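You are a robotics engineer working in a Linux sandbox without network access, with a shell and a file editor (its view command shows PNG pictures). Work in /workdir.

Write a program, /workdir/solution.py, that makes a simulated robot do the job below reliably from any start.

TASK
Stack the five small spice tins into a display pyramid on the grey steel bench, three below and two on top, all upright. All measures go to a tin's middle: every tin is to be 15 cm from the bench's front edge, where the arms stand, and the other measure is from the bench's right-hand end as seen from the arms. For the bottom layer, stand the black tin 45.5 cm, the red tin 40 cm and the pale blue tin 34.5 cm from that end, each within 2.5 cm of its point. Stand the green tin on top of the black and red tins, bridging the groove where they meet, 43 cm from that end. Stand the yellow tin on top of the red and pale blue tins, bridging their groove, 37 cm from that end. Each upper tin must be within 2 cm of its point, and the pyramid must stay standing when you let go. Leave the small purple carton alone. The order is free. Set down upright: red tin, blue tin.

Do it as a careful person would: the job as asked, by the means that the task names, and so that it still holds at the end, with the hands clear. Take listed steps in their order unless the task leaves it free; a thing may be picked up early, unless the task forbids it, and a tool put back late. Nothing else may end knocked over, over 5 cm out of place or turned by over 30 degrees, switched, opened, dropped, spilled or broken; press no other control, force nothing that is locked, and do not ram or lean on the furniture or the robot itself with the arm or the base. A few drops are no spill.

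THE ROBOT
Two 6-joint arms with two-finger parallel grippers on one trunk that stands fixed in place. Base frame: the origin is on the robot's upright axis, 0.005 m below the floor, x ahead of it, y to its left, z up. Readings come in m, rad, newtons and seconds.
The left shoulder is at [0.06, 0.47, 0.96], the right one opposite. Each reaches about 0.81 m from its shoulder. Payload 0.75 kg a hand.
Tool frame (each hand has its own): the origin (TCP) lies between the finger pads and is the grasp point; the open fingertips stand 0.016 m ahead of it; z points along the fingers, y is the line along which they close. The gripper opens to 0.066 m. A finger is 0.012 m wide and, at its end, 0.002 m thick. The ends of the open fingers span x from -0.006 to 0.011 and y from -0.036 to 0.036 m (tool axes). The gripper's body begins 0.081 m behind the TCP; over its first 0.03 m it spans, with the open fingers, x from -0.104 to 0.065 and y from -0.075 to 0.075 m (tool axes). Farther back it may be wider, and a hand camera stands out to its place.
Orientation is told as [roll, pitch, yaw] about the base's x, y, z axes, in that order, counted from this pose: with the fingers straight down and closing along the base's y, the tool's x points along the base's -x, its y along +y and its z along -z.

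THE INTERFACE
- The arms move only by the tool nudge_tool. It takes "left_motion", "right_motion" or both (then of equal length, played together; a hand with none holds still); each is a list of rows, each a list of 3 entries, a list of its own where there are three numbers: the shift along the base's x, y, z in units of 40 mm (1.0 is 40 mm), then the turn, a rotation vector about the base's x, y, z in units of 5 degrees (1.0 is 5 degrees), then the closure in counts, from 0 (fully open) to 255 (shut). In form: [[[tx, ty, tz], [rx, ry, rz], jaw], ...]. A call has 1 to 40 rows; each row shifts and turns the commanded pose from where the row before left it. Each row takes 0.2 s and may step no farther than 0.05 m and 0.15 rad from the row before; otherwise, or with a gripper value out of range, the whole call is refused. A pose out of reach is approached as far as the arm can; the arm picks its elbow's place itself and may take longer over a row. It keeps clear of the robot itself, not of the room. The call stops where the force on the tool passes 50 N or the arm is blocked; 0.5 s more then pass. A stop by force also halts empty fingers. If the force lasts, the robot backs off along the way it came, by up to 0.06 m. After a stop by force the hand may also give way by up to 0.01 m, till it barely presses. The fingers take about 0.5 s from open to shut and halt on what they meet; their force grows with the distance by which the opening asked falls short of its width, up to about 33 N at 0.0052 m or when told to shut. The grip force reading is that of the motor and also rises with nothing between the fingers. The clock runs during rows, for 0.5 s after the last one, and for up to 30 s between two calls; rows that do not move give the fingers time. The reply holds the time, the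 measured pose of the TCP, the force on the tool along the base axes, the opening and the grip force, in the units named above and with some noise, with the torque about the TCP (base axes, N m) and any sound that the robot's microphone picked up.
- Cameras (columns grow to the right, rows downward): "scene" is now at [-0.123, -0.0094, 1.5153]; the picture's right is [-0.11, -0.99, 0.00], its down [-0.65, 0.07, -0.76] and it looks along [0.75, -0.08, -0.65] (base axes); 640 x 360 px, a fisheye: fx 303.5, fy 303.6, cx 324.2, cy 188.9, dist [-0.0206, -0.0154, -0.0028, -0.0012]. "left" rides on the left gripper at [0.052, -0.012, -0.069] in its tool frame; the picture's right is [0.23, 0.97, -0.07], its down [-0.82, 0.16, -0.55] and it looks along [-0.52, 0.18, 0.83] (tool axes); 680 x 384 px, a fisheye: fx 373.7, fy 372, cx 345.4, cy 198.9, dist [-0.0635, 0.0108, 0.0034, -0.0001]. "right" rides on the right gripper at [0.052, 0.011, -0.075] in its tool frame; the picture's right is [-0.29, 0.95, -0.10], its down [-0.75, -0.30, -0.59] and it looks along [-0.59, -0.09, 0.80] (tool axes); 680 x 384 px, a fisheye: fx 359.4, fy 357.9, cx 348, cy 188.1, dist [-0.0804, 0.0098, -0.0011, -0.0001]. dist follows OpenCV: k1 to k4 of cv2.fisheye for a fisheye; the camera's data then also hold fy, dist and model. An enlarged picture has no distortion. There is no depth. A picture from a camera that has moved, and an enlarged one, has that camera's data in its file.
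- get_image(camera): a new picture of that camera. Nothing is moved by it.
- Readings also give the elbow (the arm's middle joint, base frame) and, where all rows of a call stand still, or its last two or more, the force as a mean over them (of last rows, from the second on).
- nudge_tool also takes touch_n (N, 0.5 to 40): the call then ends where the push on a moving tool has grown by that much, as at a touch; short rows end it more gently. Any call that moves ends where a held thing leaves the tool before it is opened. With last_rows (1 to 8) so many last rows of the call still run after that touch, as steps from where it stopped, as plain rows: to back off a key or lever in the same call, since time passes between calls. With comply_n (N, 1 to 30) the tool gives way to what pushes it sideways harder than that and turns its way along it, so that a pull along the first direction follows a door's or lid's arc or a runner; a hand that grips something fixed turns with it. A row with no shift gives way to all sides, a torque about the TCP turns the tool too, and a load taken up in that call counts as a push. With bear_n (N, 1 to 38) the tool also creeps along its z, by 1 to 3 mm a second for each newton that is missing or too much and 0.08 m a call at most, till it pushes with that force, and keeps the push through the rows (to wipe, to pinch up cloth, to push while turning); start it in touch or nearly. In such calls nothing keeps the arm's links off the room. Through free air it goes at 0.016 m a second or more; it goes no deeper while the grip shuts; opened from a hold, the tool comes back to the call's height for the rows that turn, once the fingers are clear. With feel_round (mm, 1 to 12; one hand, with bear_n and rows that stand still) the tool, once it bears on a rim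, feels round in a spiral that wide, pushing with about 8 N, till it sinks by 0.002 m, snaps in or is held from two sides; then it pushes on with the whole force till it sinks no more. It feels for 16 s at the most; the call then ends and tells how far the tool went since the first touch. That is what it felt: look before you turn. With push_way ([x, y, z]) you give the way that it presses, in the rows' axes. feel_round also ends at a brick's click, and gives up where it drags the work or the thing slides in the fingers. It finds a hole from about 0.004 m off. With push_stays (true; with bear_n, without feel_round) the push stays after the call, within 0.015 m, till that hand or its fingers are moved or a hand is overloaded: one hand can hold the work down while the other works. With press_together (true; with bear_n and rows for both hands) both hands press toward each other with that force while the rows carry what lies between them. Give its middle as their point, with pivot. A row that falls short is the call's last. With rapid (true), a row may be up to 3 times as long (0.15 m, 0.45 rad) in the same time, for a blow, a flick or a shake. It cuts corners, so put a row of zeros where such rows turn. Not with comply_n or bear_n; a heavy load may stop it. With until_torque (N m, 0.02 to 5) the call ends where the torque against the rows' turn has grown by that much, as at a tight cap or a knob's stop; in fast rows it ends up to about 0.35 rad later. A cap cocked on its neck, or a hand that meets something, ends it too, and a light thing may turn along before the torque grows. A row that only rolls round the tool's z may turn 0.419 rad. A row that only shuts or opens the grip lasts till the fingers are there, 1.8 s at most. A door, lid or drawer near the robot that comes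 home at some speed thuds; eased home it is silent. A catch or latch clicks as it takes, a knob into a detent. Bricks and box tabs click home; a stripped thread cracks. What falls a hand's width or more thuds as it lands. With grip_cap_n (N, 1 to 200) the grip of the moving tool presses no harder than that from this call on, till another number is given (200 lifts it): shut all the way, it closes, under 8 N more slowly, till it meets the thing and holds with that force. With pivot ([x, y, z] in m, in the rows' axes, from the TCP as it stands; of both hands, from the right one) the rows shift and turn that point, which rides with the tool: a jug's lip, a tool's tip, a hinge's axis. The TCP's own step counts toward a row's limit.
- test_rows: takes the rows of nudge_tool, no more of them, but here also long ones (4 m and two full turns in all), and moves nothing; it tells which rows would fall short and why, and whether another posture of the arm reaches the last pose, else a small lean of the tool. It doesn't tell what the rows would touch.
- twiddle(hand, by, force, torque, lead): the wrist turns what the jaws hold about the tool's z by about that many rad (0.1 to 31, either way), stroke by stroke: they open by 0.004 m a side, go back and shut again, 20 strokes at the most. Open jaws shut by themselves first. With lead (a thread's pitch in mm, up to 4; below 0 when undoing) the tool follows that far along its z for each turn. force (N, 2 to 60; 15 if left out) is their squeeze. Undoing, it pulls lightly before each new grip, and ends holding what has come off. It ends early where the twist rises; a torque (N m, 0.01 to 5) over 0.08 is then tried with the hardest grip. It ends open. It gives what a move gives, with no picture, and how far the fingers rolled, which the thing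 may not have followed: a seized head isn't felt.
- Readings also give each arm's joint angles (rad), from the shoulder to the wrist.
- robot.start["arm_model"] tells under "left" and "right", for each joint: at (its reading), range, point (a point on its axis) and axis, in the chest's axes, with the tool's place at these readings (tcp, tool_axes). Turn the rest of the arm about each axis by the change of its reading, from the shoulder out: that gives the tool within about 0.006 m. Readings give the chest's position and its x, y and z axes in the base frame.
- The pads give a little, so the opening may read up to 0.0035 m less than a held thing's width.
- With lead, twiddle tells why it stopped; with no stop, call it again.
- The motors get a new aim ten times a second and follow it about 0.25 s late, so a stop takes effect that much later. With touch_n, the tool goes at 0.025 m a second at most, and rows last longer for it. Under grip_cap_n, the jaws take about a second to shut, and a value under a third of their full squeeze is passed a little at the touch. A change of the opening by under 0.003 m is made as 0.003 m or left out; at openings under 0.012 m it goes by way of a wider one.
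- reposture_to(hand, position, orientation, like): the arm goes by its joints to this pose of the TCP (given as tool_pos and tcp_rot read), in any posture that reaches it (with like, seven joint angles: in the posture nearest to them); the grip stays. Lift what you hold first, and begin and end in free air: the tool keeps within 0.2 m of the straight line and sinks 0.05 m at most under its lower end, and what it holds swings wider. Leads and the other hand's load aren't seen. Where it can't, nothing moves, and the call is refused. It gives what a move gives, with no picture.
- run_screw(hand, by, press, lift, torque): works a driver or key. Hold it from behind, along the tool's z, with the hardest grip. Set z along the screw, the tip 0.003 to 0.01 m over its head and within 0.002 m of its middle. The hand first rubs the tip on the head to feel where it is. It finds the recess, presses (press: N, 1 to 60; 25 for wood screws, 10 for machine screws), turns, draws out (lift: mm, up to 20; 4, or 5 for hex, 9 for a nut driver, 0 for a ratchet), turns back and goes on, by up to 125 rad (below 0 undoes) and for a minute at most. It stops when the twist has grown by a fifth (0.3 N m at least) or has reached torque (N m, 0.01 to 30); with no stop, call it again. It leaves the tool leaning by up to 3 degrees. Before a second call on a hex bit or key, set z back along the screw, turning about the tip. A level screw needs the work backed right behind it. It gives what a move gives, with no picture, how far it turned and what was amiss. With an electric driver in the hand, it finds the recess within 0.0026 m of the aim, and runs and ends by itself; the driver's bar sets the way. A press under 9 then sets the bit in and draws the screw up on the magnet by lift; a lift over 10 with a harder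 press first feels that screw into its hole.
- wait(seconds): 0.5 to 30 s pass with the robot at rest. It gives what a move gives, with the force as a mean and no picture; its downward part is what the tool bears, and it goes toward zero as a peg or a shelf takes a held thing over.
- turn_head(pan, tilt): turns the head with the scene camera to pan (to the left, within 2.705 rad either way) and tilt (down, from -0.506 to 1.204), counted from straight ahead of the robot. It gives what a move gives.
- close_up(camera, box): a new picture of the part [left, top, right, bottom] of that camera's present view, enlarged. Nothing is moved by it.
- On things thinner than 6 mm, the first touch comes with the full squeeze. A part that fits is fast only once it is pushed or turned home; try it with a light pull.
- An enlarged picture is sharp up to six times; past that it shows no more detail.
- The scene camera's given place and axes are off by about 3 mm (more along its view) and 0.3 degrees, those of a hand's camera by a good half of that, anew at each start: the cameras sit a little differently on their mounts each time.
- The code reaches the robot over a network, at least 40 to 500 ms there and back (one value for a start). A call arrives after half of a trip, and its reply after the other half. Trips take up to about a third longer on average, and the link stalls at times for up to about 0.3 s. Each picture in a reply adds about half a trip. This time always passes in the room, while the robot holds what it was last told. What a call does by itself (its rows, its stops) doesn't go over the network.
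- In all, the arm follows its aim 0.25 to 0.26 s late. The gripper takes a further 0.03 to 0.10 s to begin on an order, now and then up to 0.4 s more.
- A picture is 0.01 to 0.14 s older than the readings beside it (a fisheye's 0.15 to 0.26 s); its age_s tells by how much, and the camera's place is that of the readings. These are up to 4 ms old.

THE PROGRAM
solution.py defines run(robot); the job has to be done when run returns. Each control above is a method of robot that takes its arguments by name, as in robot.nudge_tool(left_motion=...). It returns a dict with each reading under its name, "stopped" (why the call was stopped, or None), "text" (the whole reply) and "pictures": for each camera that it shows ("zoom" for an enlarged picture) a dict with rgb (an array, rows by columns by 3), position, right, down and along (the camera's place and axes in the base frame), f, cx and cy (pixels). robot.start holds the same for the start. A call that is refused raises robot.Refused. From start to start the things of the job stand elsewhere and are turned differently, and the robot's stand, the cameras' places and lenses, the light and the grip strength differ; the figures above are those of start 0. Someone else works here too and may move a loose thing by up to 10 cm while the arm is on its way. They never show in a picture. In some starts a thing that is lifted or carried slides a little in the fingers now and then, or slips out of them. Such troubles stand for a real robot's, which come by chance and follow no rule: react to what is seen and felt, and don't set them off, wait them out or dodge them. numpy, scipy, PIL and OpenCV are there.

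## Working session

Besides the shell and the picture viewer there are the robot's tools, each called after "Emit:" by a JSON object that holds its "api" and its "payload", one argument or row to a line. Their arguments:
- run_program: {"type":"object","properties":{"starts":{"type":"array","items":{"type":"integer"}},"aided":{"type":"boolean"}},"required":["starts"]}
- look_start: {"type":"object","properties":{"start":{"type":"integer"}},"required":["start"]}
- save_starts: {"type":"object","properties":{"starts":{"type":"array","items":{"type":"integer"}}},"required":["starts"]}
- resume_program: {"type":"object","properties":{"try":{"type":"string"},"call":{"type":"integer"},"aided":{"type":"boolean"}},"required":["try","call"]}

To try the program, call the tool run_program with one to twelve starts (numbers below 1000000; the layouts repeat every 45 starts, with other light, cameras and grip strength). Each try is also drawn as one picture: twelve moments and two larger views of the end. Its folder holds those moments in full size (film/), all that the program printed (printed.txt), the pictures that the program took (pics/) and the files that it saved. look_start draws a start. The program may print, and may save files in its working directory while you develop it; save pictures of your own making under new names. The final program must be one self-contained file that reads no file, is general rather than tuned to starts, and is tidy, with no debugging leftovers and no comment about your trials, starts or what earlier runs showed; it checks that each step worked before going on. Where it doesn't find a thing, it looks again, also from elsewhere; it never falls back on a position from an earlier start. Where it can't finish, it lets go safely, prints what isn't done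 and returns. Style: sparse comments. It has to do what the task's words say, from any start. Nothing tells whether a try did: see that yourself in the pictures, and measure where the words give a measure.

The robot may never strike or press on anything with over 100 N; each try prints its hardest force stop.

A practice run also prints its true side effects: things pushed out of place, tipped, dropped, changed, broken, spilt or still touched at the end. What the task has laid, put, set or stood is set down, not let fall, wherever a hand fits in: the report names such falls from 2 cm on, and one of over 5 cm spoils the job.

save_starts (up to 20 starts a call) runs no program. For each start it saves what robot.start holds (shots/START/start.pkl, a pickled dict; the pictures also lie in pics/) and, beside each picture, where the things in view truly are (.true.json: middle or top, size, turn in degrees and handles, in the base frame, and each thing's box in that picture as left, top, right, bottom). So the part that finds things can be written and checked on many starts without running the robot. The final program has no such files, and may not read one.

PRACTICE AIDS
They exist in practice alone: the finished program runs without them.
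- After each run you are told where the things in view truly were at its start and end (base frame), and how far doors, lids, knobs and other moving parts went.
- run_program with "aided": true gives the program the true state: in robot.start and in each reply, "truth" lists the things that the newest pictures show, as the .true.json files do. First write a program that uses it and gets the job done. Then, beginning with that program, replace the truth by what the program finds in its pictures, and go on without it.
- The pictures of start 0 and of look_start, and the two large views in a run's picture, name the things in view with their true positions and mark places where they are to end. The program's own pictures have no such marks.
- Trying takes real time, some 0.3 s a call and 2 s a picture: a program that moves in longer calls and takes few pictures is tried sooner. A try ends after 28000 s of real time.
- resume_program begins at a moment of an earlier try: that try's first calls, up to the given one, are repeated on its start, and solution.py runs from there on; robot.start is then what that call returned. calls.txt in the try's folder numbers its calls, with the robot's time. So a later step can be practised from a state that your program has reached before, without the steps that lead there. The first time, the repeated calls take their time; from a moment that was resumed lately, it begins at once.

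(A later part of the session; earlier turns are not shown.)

```bash
cd /workdir && cat src/a_vision.py src/b_tins.py
```

```text
"""Stack five spice tins into a 3 + 2 pyramid on the bench."""
from dataclasses import dataclass, replace
from itertools import product

import cv2
import numpy as np
from scipy import ndimage, signal
from scipy.spatial.transform import Rotation

UP = np.array([0.0, 0.0, 1.0])

# The job, in building order: distance from the bench's right end, and the tins underneath.
FROM_FRONT = 0.15
PYRAMID = {"black": (0.455, ()), "red": (0.40, ()), "blue": (0.345, ()),
           "green": (0.43, ("black", "red")), "yellow": (0.37, ("red", "blue"))}


class Trouble(Exception):
    """A step did not go as planned."""


# ---------------------------------------------------------------- geometry and pictures

def unit(v):
    return v / (np.linalg.norm(v, axis=-1, keepdims=True) + 1e-12)


def turn(rotvec):
    return Rotation.from_rotvec(rotvec).as_matrix()


def turn_between(a, b):
    axis = np.cross(a, b)
    return unit(axis) * np.arctan2(np.linalg.norm(axis), a @ b)


def turn_onto(axes, goal):
    return Rotation.from_matrix(goal @ axes.T).as_rotvec()


def wrapped(angle):
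    return (angle + np.pi) % (2 * np.pi) - np.pi


def heading(angle):
    return np.stack([np.cos(angle), np.sin(angle), np.zeros_like(angle)], -1)


def sample(image, pixels):
    """Bilinear samples at pixel positions of any shape; zero outside the image."""
    flat = pixels.reshape(-1, 2).astype(np.float32)
    grid = np.pad(flat, ((0, -len(flat) % 256), (0, 0))).reshape(-1, 256, 2)
    values = cv2.remap(image, grid, None, cv2.INTER_LINEAR)
    return values.reshape(grid.size // 2, -1)[:len(flat)].reshape(pixels.shape[:-1] + image.shape[2:])


def edge_field(image, sigma):
    """Edge direction as a doubled-angle vector whose length saturates at 1."""
    smooth = cv2.GaussianBlur(image, (0, 0), sigma)
    gy, gx = np.gradient(smooth * sigma, axis=(0, 1))
    xx, xy, yy = (gx * gx).mean(-1), (gx * gy).mean(-1), (gy * gy).mean(-1)
    size = np.sqrt(xx + yy) + 1e-6
    return (np.dstack([xx - yy, 2 * xy]) / (size * (size + 0.02))[..., None]).astype(np.float32)


class View:
    """A picture with its camera."""

    def __init__(self, picture):
        self.position = np.array(picture["position"], float)
        self.axes = np.array([picture[k] for k in ("right", "down", "along")], float)
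        self.focal = np.array([picture["f"], picture.get("fy", picture["f"])])
        self.middle = np.array([picture["cx"], picture["cy"]]) - 0.5
        self.dist = picture.get("dist")
        self.image = np.log(picture["rgb"].astype(np.float32) + 20)
        self.frame = np.pad(np.ones(np.array(self.image.shape[:2]) - 6, np.float32), 3)
        self.unexplained = self.frame.copy()
        self.fields = {}

    def project(self, points):
        local = (points - self.position) @ self.axes.T
        if self.dist is None:
            return self.middle + self.focal * local[..., :2] / local[..., 2:]
        off = np.linalg.norm(local[..., :2], axis=-1, keepdims=True) + 1e-12
        angle = np.arctan2(off, local[..., 2:]).clip(0, 1.45)
        angle = angle * np.polyval([*self.dist[::-1], 1], angle * angle)
        return self.middle + self.focal * local[..., :2] * angle / off

    def inside(self, pixels):
        return sample(self.frame, pixels) > 0.5

    def visible(self, pixels):
        return sample(self.unexplained, pixels) > 0.5

    def cover(self, points):
        cv2.fillConvexPoly(self.unexplained, cv2.convexHull(self.project(points).round().astype(np.int32)), 0)

    def field(self, sigma):
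        if sigma not in self.fields:
            self.fields[sigma] = edge_field(self.image, sigma)
        return self.fields[sigma]

    def edges(self, pixels, normals, sigma):
        """How well the picture has an edge across each normal, from -1 to 1."""
        field = sample(self.field(sigma), pixels)
        nx, ny = normals[..., 0], normals[..., 1]
        return field[..., 0] * (nx * nx - ny * ny) + field[..., 1] * 2 * nx * ny


# ---------------------------------------------------------------- tins in pictures

SLENDERNESS = 2.58  # a tin's height in radii

# Three bands of each label against the bench's grey, as logarithms: brightness, red/green, blue/green.
BANDS = ((0.38, 0.28), (0.22, 0.06), (0.0, -0.38))
LABELS = {"black": ((-0.9, 0.11, -0.09), (-0.09, 0.11, -0.16), (-1.13, 0.1, -0.04)),
          "red": ((-0.69, 0.93, -0.12), (0.02, 0.21, -0.16), (-0.89, 0.98, -0.15)),
          "blue": ((0.09, -0.02, 0.0), (0.02, -0.03, 0.01), (-0.04, -0.01, -0.01)),
          "green": ((0.1, 0.03, -0.13), (-0.54, -0.19, -0.34), (-0.7, -0.2, -0.32)),
          "yellow": ((-0.2, 0.22, -0.5), (-0.12, 0.18, -0.5), (-0.25, 0.18, -0.49))}


@dataclass
class Tin:
    centre: np.ndarray
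    axis: np.ndarray
    radius: float
    score: float = 0.0

    @property
    def height(self):
        return SLENDERNESS * self.radius

    @property
    def upright(self):
        return self.axis[2] > 0.9

    @property
    def lying(self):
        return abs(self.axis[2]) < 0.7

    def moved(self, rotation, shift):
        return replace(self, centre=rotation @ self.centre + shift, axis=rotation @ self.axis)

    def apart(self, other):
        return np.linalg.norm(self.centre - other.centre) + self.height / 2 * np.linalg.norm(self.axis - other.axis)

    def rests_on(self, other):
        offset = self.centre - other.centre
        return offset[2] > 1.5 * self.radius and np.linalg.norm(offset[:2]) < 2 * self.radius

    def beside(self, other, gap):
        return self.distance(other.centre) < other.radius + gap and not other.rests_on(self)

    def rims(self, levels=(-0.5, 0.5), count=24):
        across = unit(np.cross(self.axis, np.eye(3)[np.abs(self.axis).argmin()]))
        ring = self.radius * turn(np.arange(count)[:, None] * 2 * np.pi / count * self.axis) @ across
        return np.vstack([self.centre + level * self.height * self.axis + ring for level in levels])

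    def distance(self, points):
        offset = points - self.centre
        along = offset @ self.axis
        out = np.sqrt(np.maximum((offset * offset).sum(-1) - along * along, 0)) - self.radius
        over = np.abs(along) - self.height / 2
        return np.hypot(out.clip(0), over.clip(0)) + np.minimum(np.maximum(out, over), 0)


def outline_table():
    """Rows: share of the visible half-angle, fixed angle, radius, level, runs along the axis."""
    rows = []
    for radius, level, count in ((0.99, 0.5, 16), (0.99, 0.417, 16), (0.985, -0.412, 16), (0.945, -0.5, 10)):
        rows += [(share, 0, radius, level, 0) for share in np.linspace(-0.88, 0.88, count)]
    for radius, level, count in ((0.99, 0.5, 12), (0.895, 0.5, 18), (0.85, 0.458, 14), (0.96, -0.5, 14)):
        rows += [(0, angle, radius, level, 0) for angle in np.linspace(1.4, 2 * np.pi - 1.4, count)]
    for radius, level in ((0.48, 0.455), (0.595, 0.455), (0.86, -0.5)):
        rows += [(0, angle, radius, level, 0) for angle in np.arange(14) * np.pi / 7]
    for share in (-1, 1):
        rows += [(share, 0, 0.995, level, 1) for level in np.linspace(-0.38, 0.4, 16)]
    return np.array(rows).T


OUTLINE = outline_table()
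FULL_OUTLINE = 80  # so many of its points have to show for a full score


def surface(eye, centre, axis, radius, table):
    """Points and tangents on cylinders (any leading shape) as seen from eye."""
    share, fixed, ratio, level, lengthwise = table
    centre, axis, radius = centre[..., None, :], axis[..., None, :], np.asarray(radius)[..., None]
    across = eye - centre
    across = across - (across * axis).sum(-1, keepdims=True) * axis
    limit = np.arccos(np.minimum(radius / np.linalg.norm(across, axis=-1), 1))
    near = unit(across)
    side = np.cross(axis, near)
    angle = (share * limit + fixed)[..., None]
    cos, sin = np.cos(angle), np.sin(angle)
    points = centre + radius[..., None] * (ratio[:, None] * (cos * near + sin * side)
                                           + SLENDERNESS * level[:, None] * axis)
    return points, np.where(lengthwise[:, None] > 0, axis, cos * side - sin * near)


def outline(view, centre, axis, radius, table=OUTLINE):
    """Pixels, normals and visibility of the edges that a tin should show."""
    points, tangents = surface(view.position, centre, axis, radius, table)
    pixels = view.project(points)
    way = unit(view.project(points + 1e-4 * tangents) - pixels)
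    sight = (view.position - centre) / np.asarray(radius)[..., None]
    end_shows = (sight * axis).sum(-1, keepdims=True) * np.sign(table[3]) > SLENDERNESS / 2 + 1
    side_shows = np.linalg.norm(np.cross(sight, axis), axis=-1, keepdims=True) > 1.1
    return pixels, way[..., ::-1] * [1, -1], view.visible(pixels) & np.where(table[0], side_shows, end_shows)


def outline_score(view, centre, axis, radius, sigma=0.8, stride=1):
    pixels, normals, shown = outline(view, centre, axis, radius, OUTLINE[:, ::stride])
    return (view.edges(pixels, normals, sigma) * shown).sum(-1) / np.maximum(shown.sum(-1), FULL_OUTLINE / stride)


def freedoms(shifts=(), turns=(), lever=(0, 0, 0), growths=()):
    """Ways in which a tin may differ from a guess, each at its likely size; lever leads from the pivot to the tin."""
    return np.array([[*s, 0, 0, 0, 0] for s in shifts] + [[*np.cross(t, lever), *t, 0] for t in turns]
                    + [[0, 0, 0, 0, 0, 0, g] for g in growths])


def varied(tin, change):
    return tin.centre + change[..., :3], turn(change[..., 3:6]) @ tin.axis, tin.radius + change[..., 6]


def fit_tin(view, tin, ways, reach):
    """Pull a tin's outline onto the picture's edges, from up to reach pixels away."""
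    amounts = np.zeros(len(ways))
    nudges = np.vstack([amounts, 0.01 * np.eye(len(ways))])
    for width in (*np.geomspace(reach, 1, 6), 1, 1):
        pixels, normals, shown = outline(view, *varied(tin, (amounts + nudges) @ ways))
        slopes = ((pixels[1:] - pixels[0]) * normals[0]).sum(-1) / 0.01
        steps = np.linspace(-2.5, 2.5, 21) * width
        probes = pixels[0, :, None] + steps[:, None] * normals[0, :, None]
        pull = view.edges(probes, normals[0, :, None], 0.8).clip(0) ** 4 * np.exp(-0.5 * (steps / width) ** 2)
        offsets = (pull * steps).sum(1) / (pull.sum(1) + 1e-9)
        weights = shown[0] * pull.max(1) ** 0.25 / (width ** 2 + 2 * offsets ** 2)
        amounts += np.linalg.solve((slopes * weights) @ slopes.T + np.eye(len(ways)),
                                   slopes @ (weights * offsets) - amounts)
    fitted = varied(tin, amounts @ ways)
    return Tin(*fitted, float(outline_score(view, *fitted)))


def search_tin(view, guess, ways, sigma, count, fits=6):
    """The best fit among many variations of a guess."""
    random = np.random.default_rng(0)
    amounts = np.zeros((1, len(ways)))
    for spread in (1.0, 0.25):
        trials = amounts[np.arange(count) % len(amounts)] + random.normal(0, spread, (count, len(ways)))
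        amounts = np.vstack([amounts, trials])
        scores = np.concatenate([outline_score(view, *varied(guess, part @ ways), sigma)
                                 for part in np.array_split(amounts, 1 + count // 300)])
        amounts = amounts[np.argsort(-scores)[:4 * fits]]
    return max((fit_tin(view, Tin(*varied(guess, a @ ways)), ways, 1.5 * sigma) for a in amounts[::4]),
               key=lambda tin: tin.score)


def tin_ahead(view, guess, doubt):
    """Find a tin with a hand camera whose heading is uncertain by doubt (rad)."""
    sight = guess.centre - view.position
    ways = freedoms([*0.004 * np.eye(3), 0.04 * sight], doubt * np.eye(3), sight)
    rough = search_tin(view, guess, ways, 2.0, 4000, 8)
    return search_tin(view, rough, freedoms([*0.001 * np.eye(3), 0.03 * sight], 0.035 * np.eye(3)), 1.0, 1500, 10)


def tin_in_hand(view, guess, tool):
    """Find a held tin, which may have slid or swung between the pads."""
    ways = freedoms(tool.T * [[0.005], [0.0015], [0.005]], tool.T * [[0.015], [0.1], [0.015]])
    stayed = search_tin(view, guess, 0.2 * ways, 2.0, 400, 3)
    slid = max((search_tin(view, replace(guess, centre=guess.centre - drop * UP), ways, 3.0, 2000, 6)
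                for drop in np.arange(0, 0.045, 0.01)), key=lambda tin: tin.score)
    moved = slid.score > stayed.score + 0.04 and slid.apart(stayed) > 0.004
    return fit_tin(view, slid if moved else stayed, ways, 2.0)


def lid_candidates(view, bench, floor, radius, count):
    """Tins standing at a height above the bench, wherever the picture shows a lid's rim and ring."""
    step = 0.001
    spans = np.arange(-0.02, 1.3, step)
    top = (floor + SLENDERNESS * radius) * UP
    spans = spans[view.inside(view.project(bench.point(spans, 0.2) + top))]
    if len(spans) < 50:
        return []
    grid = bench.point(spans, np.arange(-0.03, 0.32, step)[:, None]) + top
    pixels = view.project(grid)
    field = edge_field(sample(view.image, pixels), 0.8) * view.inside(pixels)[..., None]
    y, x = np.mgrid[-30:31, -30:31] * step
    off, angle = np.hypot(x, y), np.arctan2(y, x)
    ring = np.exp(-0.5 * ((off - 0.95 * radius) / 0.0013) ** 2) + np.exp(-0.5 * ((off - 0.55 * radius) / 0.0025) ** 2)
    votes = sum(cv2.filter2D(field[..., k], -1, ring * wave(2 * angle) / ring.sum())
                for k, wave in enumerate((np.cos, np.sin)))
    peaks = (votes == ndimage.maximum_filter(votes, 15)) & (votes > 0.1)
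    tops = grid[peaks][np.argsort(-votes[peaks])[:count]]
    return [Tin(top - UP * SLENDERNESS * radius / 2, UP, radius) for top in tops]


def lying_candidates(view, places, radius, count):
    """Tins lying at some of these places, wherever the picture shows their outline best."""
    centres = places + radius * UP
    texture = cv2.GaussianBlur(np.linalg.norm(view.field(2.5), axis=-1) * view.unexplained, (0, 0), 20)
    centres = centres[np.argsort(-sample(texture, view.project(centres)))[:1500]]
    axes = heading(np.radians(np.arange(0, 180, 12)))
    scores = np.array([outline_score(view, centres, axis, radius, 2.5, 3) for axis in axes])
    tins = []
    for k in np.argsort(-scores.max(0))[:200]:
        if all(np.linalg.norm(tin.centre - centres[k]) > 0.01 for tin in tins):
            tins.append(Tin(centres[k], axes[scores[:, k].argmax()], radius))
    return tins[:count]


def label_pixels(view, tin, angles, levels):
    angle, level = (a.ravel() for a in np.meshgrid(angles, levels))
    table = 0 * angle, angle, 0 * angle + 0.99, level, 0 * angle
    points, _ = surface(view.position, tin.centre, tin.axis, tin.radius, table)
    return view.project(points).reshape(len(levels), len(angles), 2)


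def label_print(view, tin):
    """The visible part of a label, unrolled and without its shading; zero where it is hidden."""
    pixels = label_pixels(view, tin, np.radians(np.arange(-70, 71, 2)), np.linspace(-0.37, 0.37, 55))
    bright, shown = sample(view.image, pixels).mean(-1), view.visible(pixels)
    return shown * (bright - (bright * shown).sum(0) / np.maximum(shown.sum(0), 1))


def likeness(a, b):
    """Best correlation of two unrolled labels over the tin's unknown turn."""
    def overlap(u, v):
        return signal.correlate(np.pad(u, ((2, 2), (46, 46))), v, "valid", "fft")

    return (overlap(a, b) / np.sqrt(overlap(a * a, 1.0 * (b != 0)) * overlap(1.0 * (a != 0), b * b) + 1)).max()


def label_misfits(view, tin, grey):
    """How far the visible part of a label is from each tin's colours."""
    colours, weights = [], []
    for band in BANDS:
        pixels = label_pixels(view, tin, np.linspace(-1.08, 1.08, 21), np.linspace(*band, 8)).reshape(-1, 2)
        shown = view.visible(pixels)
        r, g, b = np.median(sample(view.image, pixels[shown] if shown.any() else pixels), axis=0) - grey
        colours.append(((r + g + b) / 3, r - g, b - g))
        weights.append(shown.mean() ** 2 + 1e-3)
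    return {name: np.average(np.linalg.norm((np.array(label) - colours) * [0.5, 1, 1], axis=1), weights=weights)
            for name, label in LABELS.items()}
```

```bash
cd /workdir && cat src/c_bench.py src/d_scene.py src/e_arm.py
```

```text
# ---------------------------------------------------------------- the bench and what is on it

@dataclass
class Bench:
    """The top's front right corner, and the heading from the front edge to the back."""
    corner: np.ndarray
    yaw: float

    @property
    def axes(self):
        return heading(np.array([self.yaw + np.pi / 2, self.yaw]))

    def point(self, from_end, from_front):
        return self.corner + np.stack(np.broadcast_arrays(from_end, from_front), -1) @ self.axes

    def measures(self, point):
        return (point - self.corner) @ self.axes.T


def line_profile(views, points, way):
    """Edge strength along the direction way at each point."""
    total, count = np.zeros(points.shape[:-1]), np.zeros(points.shape[:-1])
    for view in views:
        pixels = view.project(points)
        normals = unit(view.project(points + 1e-3 * way) - pixels)[..., ::-1] * [1, -1]
        seen = view.inside(pixels)
        total += view.edges(pixels, normals, 1.0) * seen
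        count += seen
    return total / np.maximum(count, 1)


def find_bench(views, level):
    """The front edge is the uppermost of the long lines along the bench; the end is square to it."""
    origin = np.array([0.0, 0.0, level])
    depths, spans = np.arange(0.2, 0.66, 0.001), np.arange(-0.4, 0.5, 0.006)

    def front_profile(yaw):
        frame = Bench(origin, yaw)
        return line_profile(views, frame.point(spans, depths[:, None]), frame.axes[0]).mean(1)

    yaw = 0.0
    for step, count in ((0.006, 45), (0.0006, 8)):
        yaw = max(yaw + step * np.arange(-count, count + 1), key=lambda a: (front_profile(a).clip(0) ** 4).sum())
    profile = front_profile(yaw)
    profile -= ndimage.grey_opening(profile, 15)
    strongest = profile.argmax()
    lines = [k for k in range(strongest, min(strongest + 75, len(depths)))
             if profile[k] > 0.08 and profile[k] == profile[max(k - 6, 0):k + 7].max()]
    if not lines:
        return None
    around = slice(max(lines[-1] - 4, 0), lines[-1] + 5)
    frame = Bench(Bench(origin, yaw).point(0, np.average(depths[around], weights=profile[around])), yaw)

    ends = np.arange(-0.9, -0.25, 0.001)
    side = line_profile(views, frame.point(ends[:, None], np.arange(0.005, 0.45, 0.003)), frame.axes[1])
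    side = np.minimum(side[:, :55].mean(1), side.mean(1))
    return Bench(frame.point(ends[side.argmax()], 0), yaw) if side.max() > 0.2 else None


class Scene:
    """What close-ups of the bench's front strip show: tins by name, the carton, and bare places."""

    STEP = 0.004

    def __init__(self, views, bench, radius, expected, prints, size_doubt=0.0):
        self.views, self.bench, self.radius, self.prints = views, bench, radius, prints
        self.grid = bench.point(np.arange(0, 1.2, self.STEP)[:, None], np.arange(0, 0.34, self.STEP))
        self.ways = freedoms(0.003 * np.eye(3)[:2], [0.08 * UP], growths=[size_doubt])
        self.floors = (0,) if size_doubt else (0, SLENDERNESS * radius)
        self.tins = {}
        self.find_tins(views, expected)
        self.carton = self.find_carton()
        self.room = self.bare_distances()

    @property
    def complete(self):
        return len(self.tins) == len(PYRAMID)

    def bench_grey(self, view):
        pixels = view.project(self.grid[:, 3:50])
        inside = view.inside(pixels)
        return np.median(sample(view.image, pixels[inside]), axis=0) if inside.any() else view.image.mean((0, 1))

    def find_tins(self, views, expected):
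        """Upright tins first; any that are then missing may lie or stand on their lids."""
        for view in views:
            for tin in self.tins.values():
                view.cover(tin.rims())
        standing = [(view, tin) for view in views for tin in expected]
        standing += [(view, tin) for view in views for floor in self.floors
                     for tin in lid_candidates(view, self.bench, floor, self.radius, 8)]
        self.name_tins(views, standing, 1)
        if not self.complete:
            places = self.grid.reshape(-1, 3)
            raised = places + SLENDERNESS * self.radius * UP
            places = np.vstack([places, *(raised[tin.distance(raised) < 0.006] for tin in self.tins.values())])
            guesses = standing + [(view, tin) for view in views for tin in lying_candidates(view, places, self.radius, 8)]
            self.name_tins(views, guesses + [(view, replace(tin, axis=-tin.axis)) for view, tin in guesses], 3)

    def name_tins(self, views, guesses, effort):
        """Take the most convincing candidate first, so that tins behind it are judged by what shows of them."""
        greys = {view: self.bench_grey(view) for view in views}
        candidates = [(view, search_tin(view, guess, self.ways, 1.2, 200 * effort, 2 * effort)) for view, guess in guesses
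                      if view.inside(view.project(guess.rims())).all()]
        while True:
            options = [(value, name, view, tin) for view, tin in candidates
                       for name, value in self.values(view, tin, greys[view]) if value > 0.38]
            if not options:
                return
            value, name, view, tin = max(options, key=lambda option: option[0])
            tin = self.tins[name] = replace(fit_tin(view, tin, self.ways, 1.5), score=value)
            label = label_print(view, tin)
            self.prints[name] = max(label, self.prints.get(name, label), key=np.count_nonzero)
            for view in views:
                view.cover(tin.rims())

    def values(self, view, tin, grey):
        """How well a candidate passes for each missing tin: by outline, colours and the label seen on it before."""
        score = outline_score(view, tin.centre, tin.axis, tin.radius)
        if score < 0.3 or any(other.distance(tin.centre) < 0.7 * self.radius for other in self.tins.values()):
            return
        label = label_print(view, tin)
        for name, misfit in label_misfits(view, tin, grey).items():
            if name not in self.tins:
                known = (likeness(self.prints[name], label) - 0.7) * (label != 0).mean() if name in self.prints else 0
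                yield name, score - 0.6 * max(misfit - 0.1, 0) + 0.5 * known

    def find_carton(self):
        """An upright cylinder that holds the carton, found by its purple band."""
        grid = self.grid[:, :55] + 0.045 * UP
        purple = np.zeros(grid.shape[:2], bool)
        for view in self.views:
            pixels = view.project(grid)
            r, g, b = np.moveaxis(sample(view.image, pixels) - self.bench_grey(view), -1, 0)
            purple |= (r - g > 0.25) & (b - g > 0.2) & view.visible(pixels)
        patches, count = ndimage.label(ndimage.binary_dilation(purple, iterations=2))
        sizes = np.bincount(patches[purple], minlength=count + 1)
        if sizes.max() < 10:
            return None
        middle = grid[purple & (patches == sizes.argmax())].mean(0)
        middle += 0.015 * unit((middle - self.views[0].position) * [1, 1, 0])
        return Tin(middle + (0.02 - SLENDERNESS * 0.045 / 2) * UP, UP, 0.045)

    def bare_distances(self):
        """For each place on the bench, the distance to the nearest thing that is not a tin."""
        busy = np.zeros(self.grid.shape[:2], bool)
        for view in self.views:
            strong = (np.linalg.norm(view.field(2.0), axis=-1) > 0.6) * cv2.erode(view.unexplained, np.ones((21, 21)))
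            busy |= sample(cv2.dilate(strong, np.ones((5, 5))), view.project(self.grid)) > 0.5
        busy[:, :4] = False
        patches, _ = ndimage.label(busy)
        busy &= np.bincount(patches.ravel())[patches] > 20
        busy[:, -1] = True
        return ndimage.distance_transform_edt(~busy) * self.STEP

    def room_at(self, points):
        cells = np.clip((self.bench.measures(points) / self.STEP).round().astype(int), 0, np.array(self.room.shape) - 1)
        return self.room[cells[..., 0], cells[..., 1]]

    def obstacles(self, *without):
        return [tin for name, tin in self.tins.items() if name not in without] + ([self.carton] if self.carton else [])

    def standing_at(self, from_end, from_front, layer=0):
        return Tin(self.bench.point(from_end, from_front) + (layer + 0.5) * SLENDERNESS * self.radius * UP,
                   UP, self.radius)


# ---------------------------------------------------------------- the arms
# A pose is (x, y, z, yaw, tilt): the fingers close on a level line and lean by tilt from straight down toward yaw.

OPEN, SHUT, FULL_GAP = 0, 255, 0.066
SWING_FRICTION = 0.0025  # rad by which the first joint lags
SHOULDER_SAG, SHOULDER_FRICTION = 0.044, 0.044  # the second joint's lag for each metre that the wrist stands out


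def tool_axes(poses):
    tilt = poses[..., 4:]
    y = heading(poses[..., 3] + np.pi / 2)
    z = np.sin(tilt) * heading(poses[..., 3]) - np.cos(tilt) * UP
    return np.stack([np.cross(y, z), y, z], -1)


def shifted(poses, shift):
    return np.concatenate([poses[..., :3] + shift, poses[..., 3:]], -1)


def steps_through(poses, pace):
    """Poses for successive rows, easing in and out of each corner."""
    steps = [poses[0][None]]
    for a, b in zip(poses, poses[1:]):
        rows = max(np.linalg.norm((b - a)[:3]) / pace, np.linalg.norm((b - a)[3:]) / 0.13)
        shares = np.linspace(0, 1, int(np.ceil(1.4 * rows)) + 1)[1:, None]
        steps.append(a + (b - a) * (0.3 * shares + 0.35 * (1 - np.cos(np.pi * shares))))
    return np.vstack(steps)


class Calibration:
    """Kalman filter for the errors between the arms' readings and the scene camera's map.

    States, in units of their likely size: the map's scale, the scene camera's mount (6),
    then for each arm its joint offsets (6), sag (2) and hand camera mount (3).
    """

    def __init__(self, eye):
        self.eye = eye
        self.state, self.covariance = np.zeros(29), np.eye(29)

    def effects(self, arm, point, axes):
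        """Turn and shift of the tool that each state causes."""
        effects = np.zeros((29, 6))
        ray = point - self.eye
        mount = np.vstack([0.003 * np.eye(3), np.cross(0.005 * np.eye(3), ray)])
        effects[:7, 3:] = [0.015 * ray, *(mount - np.outer(mount[:, 2] / ray[2], ray))]
        joints = np.array([[*axis, *np.cross(axis, point - pivot)] for pivot, axis in arm.joints(point, axes)])
        own = effects[7:18] if arm.side == "left" else effects[18:]
        own[:6] = joints * np.radians([1, 1, 1.2, 2.5, 2, 3])[:, None]
        own[6:8] = joints[1:3] * joints[1:3, 5:] * 0.015
        own[8:, 3:] = 0.0025 * axes.T
        return effects

    def true_pose(self, arm, point, axes):
        error = self.state @ self.effects(arm, point, axes)
        return point + error[3:], turn(error[:3]) @ axes

    def read_pose(self, arm, point, axes):
        read = point, axes
        for _ in range(3):
            error = self.state @ self.effects(arm, *read)
            read = point - error[3:], turn(-error[:3]) @ axes
        return read

    def update(self, slopes, misses):
        spread = slopes @ self.covariance @ slopes.T + np.eye(len(misses))
        surprise = misses @ np.linalg.solve(spread, misses)
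        note("surprise", round(surprise, 1), misses.round(1))  #DEV
        spread *= max(1.0, surprise / 20) ** 2
        gain = np.linalg.solve(spread, slopes @ self.covariance).T
        self.state += gain @ misses
        self.covariance -= gain @ slopes @ self.covariance

    def trust_fingertips(self, arm, pose):
        """The joint offsets turn the hand much more than they shift it."""
        slopes = self.effects(arm, pose[:3], tool_axes(pose))[:, 3:].T / 0.005
        slopes[:, :7] = 0
        self.update(slopes, -slopes @ self.state)

    def observe(self, arm, reading, in_tool, mapped):
        """Learn from a tin whose place is known both in the tool's frame and on the map."""
        point, axes = self.true_pose(arm, *reading)
        seen = in_tool.moved(axes, point)
        effects = self.effects(arm, *reading)
        place = effects[:, 3:] + np.cross(effects[:, :3], (seen.centre + mapped.centre) / 2 - point)
        lean = np.cross(effects[:, :3], (seen.axis + mapped.axis) / 2)
        self.update(np.vstack([place.T / 0.0015, lean.T / 0.015]),
                    np.r_[(mapped.centre - seen.centre) / 0.0015, (mapped.axis - seen.axis) / 0.015])

    def take_scale(self):
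        """The factor that brings the map to its true size; the caller applies it."""
        scale, self.state[0] = 1 / (1 + 0.015 * self.state[0]), 0
        return scale


class Arm:
    def __init__(self, robot, side, calibration):
        self.robot, self.side, self.calibration = robot, side, calibration
        self.readings = robot.start
        model = robot.start["arm_model"][side]
        chain = np.array([model["point"][1], model["point"][3], model["point"][5], model["tcp"]])
        self.shoulder = chain[0] + robot.start["chest position"]
        self.upper_arm, self.forearm, self.hand = np.linalg.norm(np.diff(chain, axis=0), axis=1)
        self.stretch = self.upper_arm + self.forearm - 0.003
        self.command = point, axes = self.reading()
        camera = robot.start["pictures"][side]
        self.camera = (np.array(camera["position"]) - 0.006 * np.array(camera["along"]) - point) @ axes
        self.pose = self.measured_pose()
        self.trim, self.twist = np.zeros(3), np.zeros(3)
        self.sliding = np.zeros(2)  # which way the first two joints last went, from -1 to 1
        self.stopped = False
        self.jaw = OPEN
        self.held = None

    def reading(self):
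        rotation = Rotation.from_euler("xyz", self.readings[self.side + "_tcp_rot"]).as_matrix()
        return np.array(self.readings[self.side + "_tool_pos"]), rotation @ np.diag([-1.0, 1.0, -1.0])

    def tool(self):
        return self.calibration.true_pose(self, *self.reading())

    def bearing(self, points):
        offset = points - self.shoulder
        return np.arctan2(offset[..., 1], offset[..., 0])

    def nearest_yaw(self, points, yaw):
        return self.bearing(points) + wrapped(yaw - self.bearing(points))

    def measured_pose(self):
        point, axes = self.tool()
        yaw = self.nearest_yaw(point, np.arctan2(-axes[0, 1], axes[1, 1]))
        return np.array([*point, yaw, np.arctan2(axes[:, 2] @ heading(yaw), -axes[2, 2])])

    def gap(self):
        return self.readings[self.side + "_finger_gap"]

    def joints(self, points, axes):
        """Pivot and axis of each of the six joints, with the elbow up."""
        wrist = points - self.hand * axes[..., 2]
        way = unit(wrist - self.shoulder)
        span = np.minimum(np.linalg.norm(wrist - self.shoulder, axis=-1, keepdims=True), self.stretch)
        hinge = unit(np.cross(UP, way))
        along = (self.upper_arm ** 2 - self.forearm ** 2 + span ** 2) / (2 * span)
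        elbow = self.shoulder + along * way + np.sqrt(self.upper_arm ** 2 - along ** 2) * np.cross(way, hinge)
        forearm = unit(wrist - elbow)
        return ((self.shoulder, UP), (self.shoulder, hinge), (elbow, hinge), (wrist, forearm),
                (wrist, unit(np.cross(forearm, axes[..., 2]))), (wrist, axes[..., 2]))

    def drift(self):
        """How far the map lies from the readings at a typical working pose."""
        pose = self.working_pose()
        effects = self.calibration.effects(self, pose[:3], tool_axes(pose))
        return self.calibration.state[:7] @ effects[:7, 3:]

    def working_pose(self):
        yaw = -0.6 * np.sign(self.shoulder[1])
        return np.array([*(self.shoulder + 0.55 * heading(yaw)), yaw, 0.4])

    def spare_reach(self, poses):
        """Reach left over at each pose; negative where the arm cannot take it."""
        axes = tool_axes(poses)
        _, (_, hinge), _, (wrist, forearm), (_, bend), _ = self.joints(poses[..., :3] - self.drift(), axes)
        fold = (forearm * axes[..., 2]).sum(-1)
        turnable = ((fold > np.cos(2.08)) & (fold < np.cos(0.25)) & ((hinge * bend).sum(-1) > np.cos(2.0))
                    & ((bend * axes[..., 1]).sum(-1) > np.cos(2.75)))
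        return np.where(turnable, self.stretch - np.linalg.norm(wrist - self.shoulder, axis=-1), -1)

    def drawn_in(self, points, axes, spare=0.0):
        """Points moved level toward the shoulder as far as it takes to reach them."""
        wrist = points - self.hand * axes[..., 2] - self.shoulder
        level = wrist * [1, 1, 0]
        limit = np.sqrt((self.stretch - spare) ** 2 - wrist[..., 2:] ** 2)
        return points - unit(level) * (np.linalg.norm(level, axis=-1, keepdims=True) - limit).clip(0)

    def reachable(self, poses):
        points = poses[..., :3] - self.drift()
        return shifted(poses, self.drawn_in(points, tool_axes(poses), 0.003) - points)

    def balls(self, gap):
        """The hand as balls (x, y, z, radius) in the tool's frame."""
        balls = [(*self.camera, 0.015), (-0.085, 0, -0.112, 0.033), (0, 0, -0.13, 0.04)]
        balls += [(0, y, -0.1, 0.026) for y in np.linspace(-0.056, 0.056, 5)]
        for z, width, radius in ((0.013, 0.005, 0.003), (0.002, 0.006, 0.005), (-0.012, 0.009, 0.007),
                                 (-0.028, 0.012, 0.01), (-0.045, 0.016, 0.013), (-0.065, 0.008, 0.015)):
            balls += [(0.001 + x * width, y * (gap / 2 + radius), z, radius) for x in (-1, 1) for y in (-1, 1)]
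        return np.array(balls)

    def send(self, rows):
        for first in range(0, len(rows), 40):
            self.readings = self.robot.nudge_tool(**{self.side + "_motion": rows[first:first + 40]})
            stopped = self.readings["stopped"]
            why = stopped or ("out of reach" if "out of reach" in self.readings["text"] else None)
            if why:
                note("STOP", why)  #DEV
                self.command, self.pose, self.stopped = self.reading(), self.measured_pose(), bool(stopped)
                self.trim, self.twist = np.zeros(3), np.zeros(3)
            if self.held and self.gap() < 1.5 * self.held.radius:
                self.held, why = None, "the tin has left the fingers"
            if why:
                raise Trouble(f"{self.side} arm: {why}")

    def follow(self, points, axes, rest, shoulder_rests=False):
        """Play a path, turned about the shoulder by as much as its two joints will lag."""
        _, (_, hinge), (elbow, _), (wrist, _), _, _ = self.joints(points, axes)
        sliding = [self.sliding]
        for change in np.diff([self.bearing(wrist) / 0.0005, elbow[:, 2] / 0.0005]).T:
            sliding.append(np.clip(sliding[-1] + change, -1, 1) * [1, not shoulder_rests])
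        swing, rise = np.array(sliding).T[..., None]
        lever = np.linalg.norm((wrist - self.shoulder)[:, :2], axis=1, keepdims=True)
        lead = UP * SWING_FRICTION * swing - hinge * lever * (SHOULDER_SAG + SHOULDER_FRICTION * rise)
        lead[0] *= not self.stopped  # a stop sets the command to the measured pose
        lead = Rotation.from_rotvec(lead)
        turns = lead * Rotation.from_matrix(axes)
        shifts, spins = np.diff(lead.apply(points - self.shoulder), axis=0), (turns[1:] * turns[:-1].inv()).as_rotvec()
        rows = []
        for shift, spin in zip(shifts, spins):
            parts = int(max(np.linalg.norm(shift) / 0.048, np.linalg.norm(spin) / 0.145)) + 1
            rows += [[(shift / parts / 0.04).tolist(), (np.degrees(spin) / parts / 5).tolist(), self.jaw]] * parts
        self.command, self.sliding, self.stopped = (points[-1], axes[-1]), sliding[-1], False
        try:
            self.send(rows + [[[0, 0, 0], [0, 0, 0], self.jaw]] * rest)
        except Trouble:
            self.sliding = sliding[np.linalg.norm(wrist - self.joints(*self.command)[3][0], axis=1).argmin()]
            raise
        trace(self)  #DEV

    def move(self, *poses, pace=0.04, rest=1):
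        steps = steps_through([self.pose, *poses], pace)
        steps = np.vstack([steps, steps[-1:]]) if len(steps) == 1 else steps
        read = [self.calibration.read_pose(self, step[:3], axes) for step, axes in zip(steps, tool_axes(steps))]
        points, axes = (np.array(part) for part in zip(*read))
        axes = turn(self.twist) @ axes
        points = self.drawn_in(points + self.trim, axes)
        fading = np.linspace(1, 0, len(steps))[:, None]
        axes = turn(fading * turn_onto(axes[0], self.command[1])) @ axes
        points += fading * (self.command[0] - points[0])
        from_ends = np.linalg.norm((steps[:, None] - steps[[0, -1]]) * [1, 1, 1, 0.1, 0.2], axis=-1).min(1, keepdims=True)
        points[1:] = self.drawn_in(points, axes, np.minimum(0.2 * from_ends, 0.012))[1:]
        self.pose = poses[-1]
        self.follow(points, axes, rest)
        if len(steps) > 6:
            self.twist = np.clip(self.twist + 0.3 * turn_onto(self.tool()[1], tool_axes(self.pose)), -0.06, 0.06)

    def creep(self, shift):
        """A small shift by the elbow and wrist alone, while friction holds the shoulder."""
        point, axes = self.command
        *_, (wrist, forearm), (_, bend), _ = self.joints(point, axes)
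        angle = np.clip(shift @ forearm / (np.cross(wrist - point, bend) @ forearm), -0.05, 0.05)
        shares = np.linspace(0, 1, int(np.linalg.norm(shift) / 0.004) + 2)[:, None]
        self.follow(point + shares * shift, turn(shares * angle * bend) @ axes, 1, shoulder_rests=True)

    def settle(self, level=0.0015, height=0.004):
        """Correct what the soft joints have left, to within these tolerances."""
        led = np.zeros(3)
        for gain in (1, 1, 0.8, 0.8, 0.6):
            miss = self.pose[:3] - self.tool()[0]
            if np.linalg.norm(miss / [level, level, height]) < 1 or np.linalg.norm(led) > 0.025:
                break
            led += gain * miss
            self.creep(gain * miss)
        if np.linalg.norm((self.pose[:3] - self.tool()[0]) / (np.array([level, level, height]) + 0.004)) > 1:
            raise Trouble(f"{self.side} arm: does not come to its pose")
        self.trim += led

    def grip(self, jaw):
        self.jaw = jaw
        self.send([[[0, 0, 0], [0, 0, 0], value] for value in (60, 90, jaw, jaw)[jaw == OPEN:]])
        if jaw == OPEN and self.gap() < FULL_GAP - 0.008:
            raise Trouble(f"{self.side} arm: the fingers have not opened")

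    def view(self):
        """A hand camera picture, placed on the map."""
        view = View(self.robot.get_image(camera=self.side)["pictures"][self.side])
        (read_point, read_axes), (point, axes) = self.reading(), self.tool()
        view.position = point + axes @ read_axes.T @ (view.position - read_point)
        view.axes = view.axes @ read_axes @ axes.T
        return view

    def in_tool(self, tin):
        point, axes = self.tool()
        return tin.moved(axes.T, -axes.T @ point)

    def on_map(self, tin):
        point, axes = self.tool()
        return tin.moved(axes, point)
```

```bash
cd /workdir && cat src/f_plan.py src/z_dev.py x_lay.py build.py true_end.py
```

```text
# ---------------------------------------------------------------- planning

GRIP_ABOVE_MIDDLE = 0.009
FINGER_LIFT = 0.045  # takes the fingertips from a grip to above the lid
GRIP_ANGLES = np.radians(np.arange(-180, 180, 5))  # of the fingers against the way from a tin's lid to its foot
YAW_OFFSETS = np.radians(np.arange(-90, 91, 10))


@dataclass
class Transfer:
    name: str
    arm: Arm
    target: Tin
    pick: np.ndarray
    put: np.ndarray
    cost: float


def ball_centres(poses, balls):
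    return poses[..., None, :3] + balls[:, :3] @ np.swapaxes(tool_axes(poses), -1, -2)


def clearance(poses, balls, obstacles):
    centres = ball_centres(poses, balls)
    gaps = [(thing.distance(centres) - balls[:, 3]).min(-1) for thing in obstacles]
    return np.min(gaps + [np.ones(poses.shape[:-1])], axis=0)


def grip_poses(arm, tin):
    """Hand poses round a tin, by grip angle and yaw, and which of them lean within sensible limits."""
    if tin.lying:
        point, least = tin.centre + GRIP_ABOVE_MIDDLE * tin.axis + 0.004 * UP, -50
        yaws = arm.nearest_yaw(point, np.arctan2(tin.axis[1], tin.axis[0]) + np.array([0, np.pi]))
    else:
        point, least = tin.centre + GRIP_ABOVE_MIDDLE * UP, 10
        yaws = arm.bearing(point) + YAW_OFFSETS
    tilts = wrapped(GRIP_ANGLES[:, None] + np.arctan2(-heading(yaws) @ tin.axis, tin.axis[2]))
    poses = np.dstack([np.broadcast_to(point, tilts.shape + (3,)), np.broadcast_to(yaws, tilts.shape), tilts])
    return poses, (np.degrees(tilts) > least - 1) & (np.degrees(tilts) < 66)


class Planner:
    """Chooses the next transfer that brings a tin nearer to its target."""

    def __init__(self, scene, arms, margin, failed_poses, placed=()):
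        self.scene, self.arms, self.margin = scene, arms, margin
        self.failed_poses, self.placed = failed_poses, placed
        self.known = {}

    def pose_costs(self, arm, poses, obstacles):
        scene, balls = self.scene, arm.balls(FULL_GAP)
        lifted = shifted(poses, FINGER_LIFT * UP)
        spare = np.minimum(arm.spare_reach(poses), arm.spare_reach(lifted))
        costs = np.full(len(poses), np.inf)
        able = spare > self.margin / 2
        if able.any():
            near = [thing for thing in obstacles if thing.distance(poses[0, :3]) < 0.2]
            centres = ball_centres(poses[able], balls)
            heights = centres[..., 2] - balls[:, 3] - scene.bench.corner[2]
            gaps = np.minimum(clearance(np.array([poses[able], lifted[able]]), balls, near).min(0),
                              heights[:, balls[:, 2] < -0.02].min(-1))
            clutter = np.maximum(scene.room_at(centres) - balls[:, 3], heights - 0.04).min(-1)
            costs[able] = np.where(gaps > self.margin, ((0.022 - gaps).clip(0) / 0.006) ** 2, np.inf)
            costs[able] += ((0.01 - clutter).clip(0) / 0.01) ** 2
        for failed in self.failed_poses:
            costs += 2 * (np.linalg.norm((poses - failed) / [0.02, 0.02, 0.02, 0.3, 0.15], axis=1) < 1)
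        return (costs + ((0.022 - spare).clip(0) / 0.008) ** 2 + ((np.abs(poses[:, 4]) - 0.4) / 0.35) ** 2
                + ((poses[:, 3] - arm.bearing(poses[:, :3])) / 0.9) ** 2)

    def grips(self, arm, tin, without):
        """For each grip angle, the best hand pose round a tin and its cost (infinite where there is none)."""
        key = arm.side, tin.centre.tobytes(), tin.axis.tobytes(), without
            poses, sensible = grip_poses(arm, tin)
            costs = np.full(sensible.shape, np.inf)
            costs[sensible] = self.pose_costs(arm, poses[sensible], self.scene.obstacles(*without))
            best = np.arange(len(costs)), costs.argmin(1)
            self.known[key] = costs[best], poses[best]

    def direct(self, name, source, target, *ignored):
        options = []
        for arm in self.arms:
            pick_costs, picks = self.grips(arm, source, (name, *ignored))
            if np.isfinite(pick_costs).any():
                put_costs, puts = self.grips(arm, target, (name, *ignored))
                costs = pick_costs + put_costs
                best = np.argsort(costs)[:6]
                between = shifted(np.linspace(picks[best], puts[best], 10), FINGER_LIFT * UP)
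                options += [Transfer(name, arm, target, picks[k], puts[k], costs[k])
                            for k in best[(arm.spare_reach(between) > -0.03).all(0)]]
        return cheapest(options)

    def free_spots(self, name, keep_off=()):
        """Bare places away from the pyramid where a tin neither hides another nor is hidden."""
        scene = self.scene
        others = scene.obstacles(name)
        taken = [scene.standing_at(from_end, FROM_FRONT) for from_end, _ in PYRAMID.values()]
        taken += others + [replace(tin, radius=0.06) for tin in keep_off]
        for from_end in np.arange(0.125, 1.0, 0.025):
            for from_front in (0.055, 0.08, 0.11, 0.14):
                spot = scene.standing_at(from_end, from_front)
                gap = min(thing.distance(spot.centre) for thing in taken) - spot.radius
                sight = unit((spot.centre - scene.views[0].position) * [1, 1, 0])
                hiding = any(thing.distance(spot.centre + way * 0.06 * sight) < 0.015
                             for thing in others for way in (-1, 1))
                if gap > 0.025 and scene.room_at(spot.centre) > 0.035:
                    yield spot, hiding + max(0.06 - gap, 0) / 0.03 + (max(0.11 - from_front, 0) / 0.045) ** 2

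    def relay(self, name, ways, *ignored):
        """The first half of the best of several moves by way of a stop, for a change of arm or of grip."""
        source, options = self.scene.tins[name], []
        for stop, target, cost in ways:
            first = self.direct(name, source, stop, *ignored)
            second = first and self.direct(name, stop, target, *ignored)
            if second:
                way = np.linalg.norm(stop.centre - source.centre) + np.linalg.norm(stop.centre - target.centre)
                options.append(replace(first, cost=first.cost + second.cost + cost + 3 * way + 4))
        return cheapest(options)

    def toward(self, name, target, *ignored):
        direct = self.direct(name, self.scene.tins[name], target, *ignored)
        if direct and direct.cost < 6:
            return direct
        ways = [(spot, target, cost) for spot, cost in self.free_spots(name)]
        return cheapest([direct, self.relay(name, ways, *ignored)])

    def aside(self, name, keep_off, *ignored):
        """Stand a tin on a free spot; a fallen one may first have to be laid down another way round."""
        source, options, ways = self.scene.tins[name], [], []
        for spot, cost in self.free_spots(name, keep_off):
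            cost += 10 * np.linalg.norm(spot.centre - source.centre)
            move = self.direct(name, source, spot, *ignored)
            if move:
                options.append(replace(move, cost=move.cost + cost))
            ways += [(Tin(spot.centre + (spot.radius - spot.height / 2) * UP, axis, spot.radius), spot, 2 * cost)
                     for axis in heading(np.arange(12) * np.pi / 6)]
        if options or source.upright:
            return cheapest(options)
        return self.relay(name, ways, *ignored)

    def next_transfer(self, name, target, movable, keep_off=(), depth=3):
        """A step toward a target, or without one toward any free spot; tins in the way are moved first."""
        def move(*ignored):
            return self.toward(name, target, *ignored) if target else self.aside(name, keep_off, *ignored)

        def blocks(other):
            gap = 0.001 if other in self.placed else 0.012
            return tins[other].rests_on(source) or (target and tins[other].beside(target, gap))

        tins = self.scene.tins
        source = tins[name]
        ends = [source, target] if target else [source]
        gaps = {other: min(tin.distance(end.centre) for end in ends) for other, tin in tins.items() if other != name}
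        blocking = [other for other in gaps if blocks(other)]
        if not blocking:
            near = sorted((n for n in movable if gaps.get(n, 1) < 0.13), key=lambda n: (n in self.placed, gaps[n]))
            transfer = move()
            if transfer or not move(*near):
                return transfer
            blocking = [other for other in near if move(other)] or near
        for other in blocking:
            if depth and other in movable:
                transfer = self.next_transfer(other, None, movable - {name}, (*keep_off, *ends), depth - 1)
                if transfer:
                    return transfer
        return None


def cheapest(transfers):
    return min((t for t in transfers if t and np.isfinite(t.cost)), key=lambda t: t.cost, default=None)


def route(scene, arm, goal, obstacles):
    """Corners of a clear way to goal; a tin is carried round other things rather than over them."""
    start, balls = arm.pose, arm.balls(arm.gap())
    if arm.held:
        balls = np.vstack([balls, np.pad(arm.held.rims((-0.5, 0, 0.5), 16), ((0, 0), (0, 1)))])
    needed = min(0.025, clearance(np.array([start, goal]), balls, obstacles).min() - 0.002)
    across = unit(np.cross(UP, (goal - start)[:3]))
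    options = []
    for rise in (None, 0, 0.045, 0.075, 0.11):
        ends = [start.copy(), goal.copy()]
        if rise is not None:
            ends[0][2] = ends[1][2] = max(start[2], goal[2]) + rise
        detours = [[shifted(ends[0] + share * (ends[1] - ends[0]), side * across)]
                   for share in (0.1, 0.5, 0.9) for side in (-0.1, -0.05, 0.05, 0.1)] if arm.held else []
        for detour in [[]] + [d for d in detours if 0.045 < scene.bench.measures(d[0][:3])[1] < 0.2]:
            corners = [start, ends[0], *detour, ends[1], goal]
            steps = arm.reachable(steps_through(corners, 0.02))
            length = np.linalg.norm(np.diff(steps[:, :3], axis=0) * [1, 1, 2], axis=1).sum()
            options.append((length + 100 * max(needed - clearance(steps, balls, obstacles).min(), 0), corners[1:]))
    return min(options, key=lambda option: option[0])[1]


def viewpoint(arm, tin, yaw, tilt, height=0.08):
    """A pose above and behind a tin from which the hand camera has all of it in view."""
    options = []
    for lean in np.arange(min(tilt, 0.5), 1.0, 0.05):
        pose = np.array([*(tin.centre + height * UP), yaw, lean])
        camera = tool_axes(pose) @ arm.camera
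        back = (height + camera[2]) * np.tan(min(lean + 0.42, 1.15)) + camera @ heading(yaw)
        options.append(shifted(pose, -back * heading(yaw)))
    options = np.array(options)
    return arm.reachable(options[np.minimum(arm.spare_reach(options), 0).argmax()])


import pickle, time
NAMES = {'pepper tin': 'black', 'chilli powder tin': 'red', 'aniseed tin': 'blue', 'bay leaf tin': 'green', 'pine nut tin': 'yellow'}
np.set_printoptions(precision=1, suppress=True, linewidth=200, legacy='1.25')
DEV = dict(truth={}, t=0, notes=[], scenes=[], fits=[], pics=[], name=None)


def note(*a):
    DEV['notes'].append(f"{DEV['t']:.0f} " + ' '.join(map(str, a)))


class Recorder:
    def __init__(self, robot):
        self.robot, self.start, self.Refused = robot, robot.start, robot.Refused

    def __getattr__(self, k):
        def call(**kw):
            r = getattr(self.robot, k)(**kw)
            DEV['t'] = r.get('t', DEV['t'])
            for t in r.get('truth') or []:
                n = NAMES.get(t['name'], t['name'])
                old = DEV['truth'].get(n)
                if old and (n in PYRAMID or n == 'yeast carton') and n != DEV['name'] and np.linalg.norm(np.subtract(old['centre'], t['centre'])) > 0.0025:
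                    note('MOVED', n, old['centre'], t['centre'], t.get('tilt'))
                DEV['truth'][n] = t
            for p in r.get('pictures', {}).values():
                DEV['pics'] = DEV['pics'][-5:] + [p]
            return r
        return call

    def save(self):
        open('notes.txt', 'w').write('\n'.join(DEV['notes']) + '\n')
        pickle.dump((DEV['scenes'], DEV['fits']), open('log.pkl', 'wb'))


def packed(p):
    return {**p, 'rgb': cv2.imencode('.jpg', p['rgb'], [cv2.IMWRITE_JPEG_QUALITY, 97, cv2.IMWRITE_JPEG_SAMPLING_FACTOR, cv2.IMWRITE_JPEG_SAMPLING_FACTOR_444])[1]}


def trace(arm):
    t = DEV['truth'].get(DEV['name'])
    note('   ', arm.side[0], (arm.pose[:3] * 1000).round(), np.degrees(arm.pose[3:]).round(), 'miss', (arm.tool()[0] - arm.pose[:3]) * 1000, 'lag', ((arm.reading()[0] - arm.command[0]) * 1000).round(), 's', arm.sliding, f'sp{arm.spare_reach(arm.pose) * 1000:.0f}',
         'F', np.round(arm.readings[arm.side + '_wrist_force']), *((t['centre'], t['tilt']) if t else ()))


def check_scene(job):
    s, T = job.scene, DEV['truth']
    DEV['scenes'].append(dict(pics=[packed(p) for p in DEV['pics'][-len(s.views):]], bench=vars(s.bench), radius=s.radius, tins={n: dict(vars(t)) for n, t in s.tins.items()}, truth=dict(T), t=DEV['t']))
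    note('SCENE', f'z {s.bench.corner[2]:.4f} d {s.radius * 2000:.1f}', ' | '.join(f"{n} {t.score:.2f} {(s.bench.measures(t.centre) * 1000).round()}{'' if t.upright else ' LYING ' + str(t.axis)}" + (f" e{(t.centre - T[n]['centre']) * 1000}" if n in T else '') for n, t in s.tins.items()),
         'carton', s.carton and ((s.carton.centre - T['yeast carton']['centre'])[:2] * 1000 if 'yeast carton' in T else 'seen'))


def check_fit(kind, name, view, seen, guess):
    name = name or DEV['name']
    t = DEV['truth'].get(name)
    DEV['fits'].append(dict(kind=kind, name=name, pic=packed(DEV['pics'][-1]), position=view.position, axes=view.axes, seen=dict(vars(seen)), guess=dict(vars(guess)), t=DEV['t']))
    note('FIT', kind, name, f'{seen.score:.2f}', 'moved', (seen.centre - guess.centre) * 1000, np.degrees(turn_between(guess.axis, seen.axis)), *(('vs truth', (seen.centre - t['centre']) * 1000) if t else ()))


def check_plan(job, t):
    DEV['name'] = t.name
    note('PLAN', t.name, t.arm.side, 'to', (job.bench.measures(t.target.centre) * 1000).round(), t.target.axis, 'pick', np.degrees(t.pick[3:]).round(), 'put', np.degrees(t.put[3:]).round(), f'cost {t.cost:.1f}', 'cpu', round(time.process_time()))


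_next = Job.next_transfer
LAY = dict(n=0)
def _lay(self):
    tins = self.scene.tins
    if any(not t.upright for t in tins.values()):
        return _next(self)
    rng = np.random.default_rng(int(abs(self.bench.yaw) * 1e5) + LAY['n'])
    if LAY['n'] >= 3:
        return None
    LAY['n'] += 1
    P = Planner(self.scene, self.arms, 0.008, [])
    for _ in range(3000):
        name = list(tins)[rng.integers(len(tins))]
        spot = self.scene.standing_at(rng.uniform(.3, .7), rng.uniform(.08, .17))
        if min(o.distance(spot.centre) for o in self.scene.obstacles(name)) < .06 or self.scene.room_at(spot.centre) < .04:
            continue
        t = P.direct(name, tins[name], Tin(spot.centre + (spot.radius - spot.height / 2) * UP, heading(np.array(rng.uniform(0, 6.28))), spot.radius))
        if t and t.cost < 14:
            return t
Job.next_transfer = _lay
import sys,glob
dev='final' not in sys.argv
src=''.join(open(f).read() for f in sorted(glob.glob('src/[a-y]_*.py')))
if dev: src+=open('src/z_dev.py').read()+''.join(open(a).read() for a in sys.argv[1:])
else: src=''.join(l for l in src.splitlines(True) if '#DEV' not in l)
open('solution.py','w').write(src); compile(src,'solution.py','exec'); print(src.count('\n'),'lines')
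import pickle,glob,sys,numpy as np
P={"black":.455,"red":.40,"blue":.345,"green":.43,"yellow":.37}
E=[]
for run in [r for a in sys.argv[1:] for r in sorted(glob.glob(f'runs/{a}*'))]:
    T=pickle.load(open(run+'/log.pkl','rb'))[0][-1]['truth']; b=T['packing bench corner']
    o=np.array(b.get('top',b.get('centre')))[:2]; y=np.radians(b['yaw']); h=lambda a:np.array([np.cos(a),np.sin(a)])
    E.append([[(.27+(T[n]['centre'][:2]-o)@h(y+np.pi)-e)*1000,((T[n]['centre'][:2]-o)@h(y+np.pi/2))*1000] for n,e in P.items()])
E=np.array(E); print('mean',E.mean(0).round(1).tolist(),'sd',E.std(0).round(1).tolist()); print('worst per run',np.linalg.norm(E,axis=2).max(1).round(0))
```

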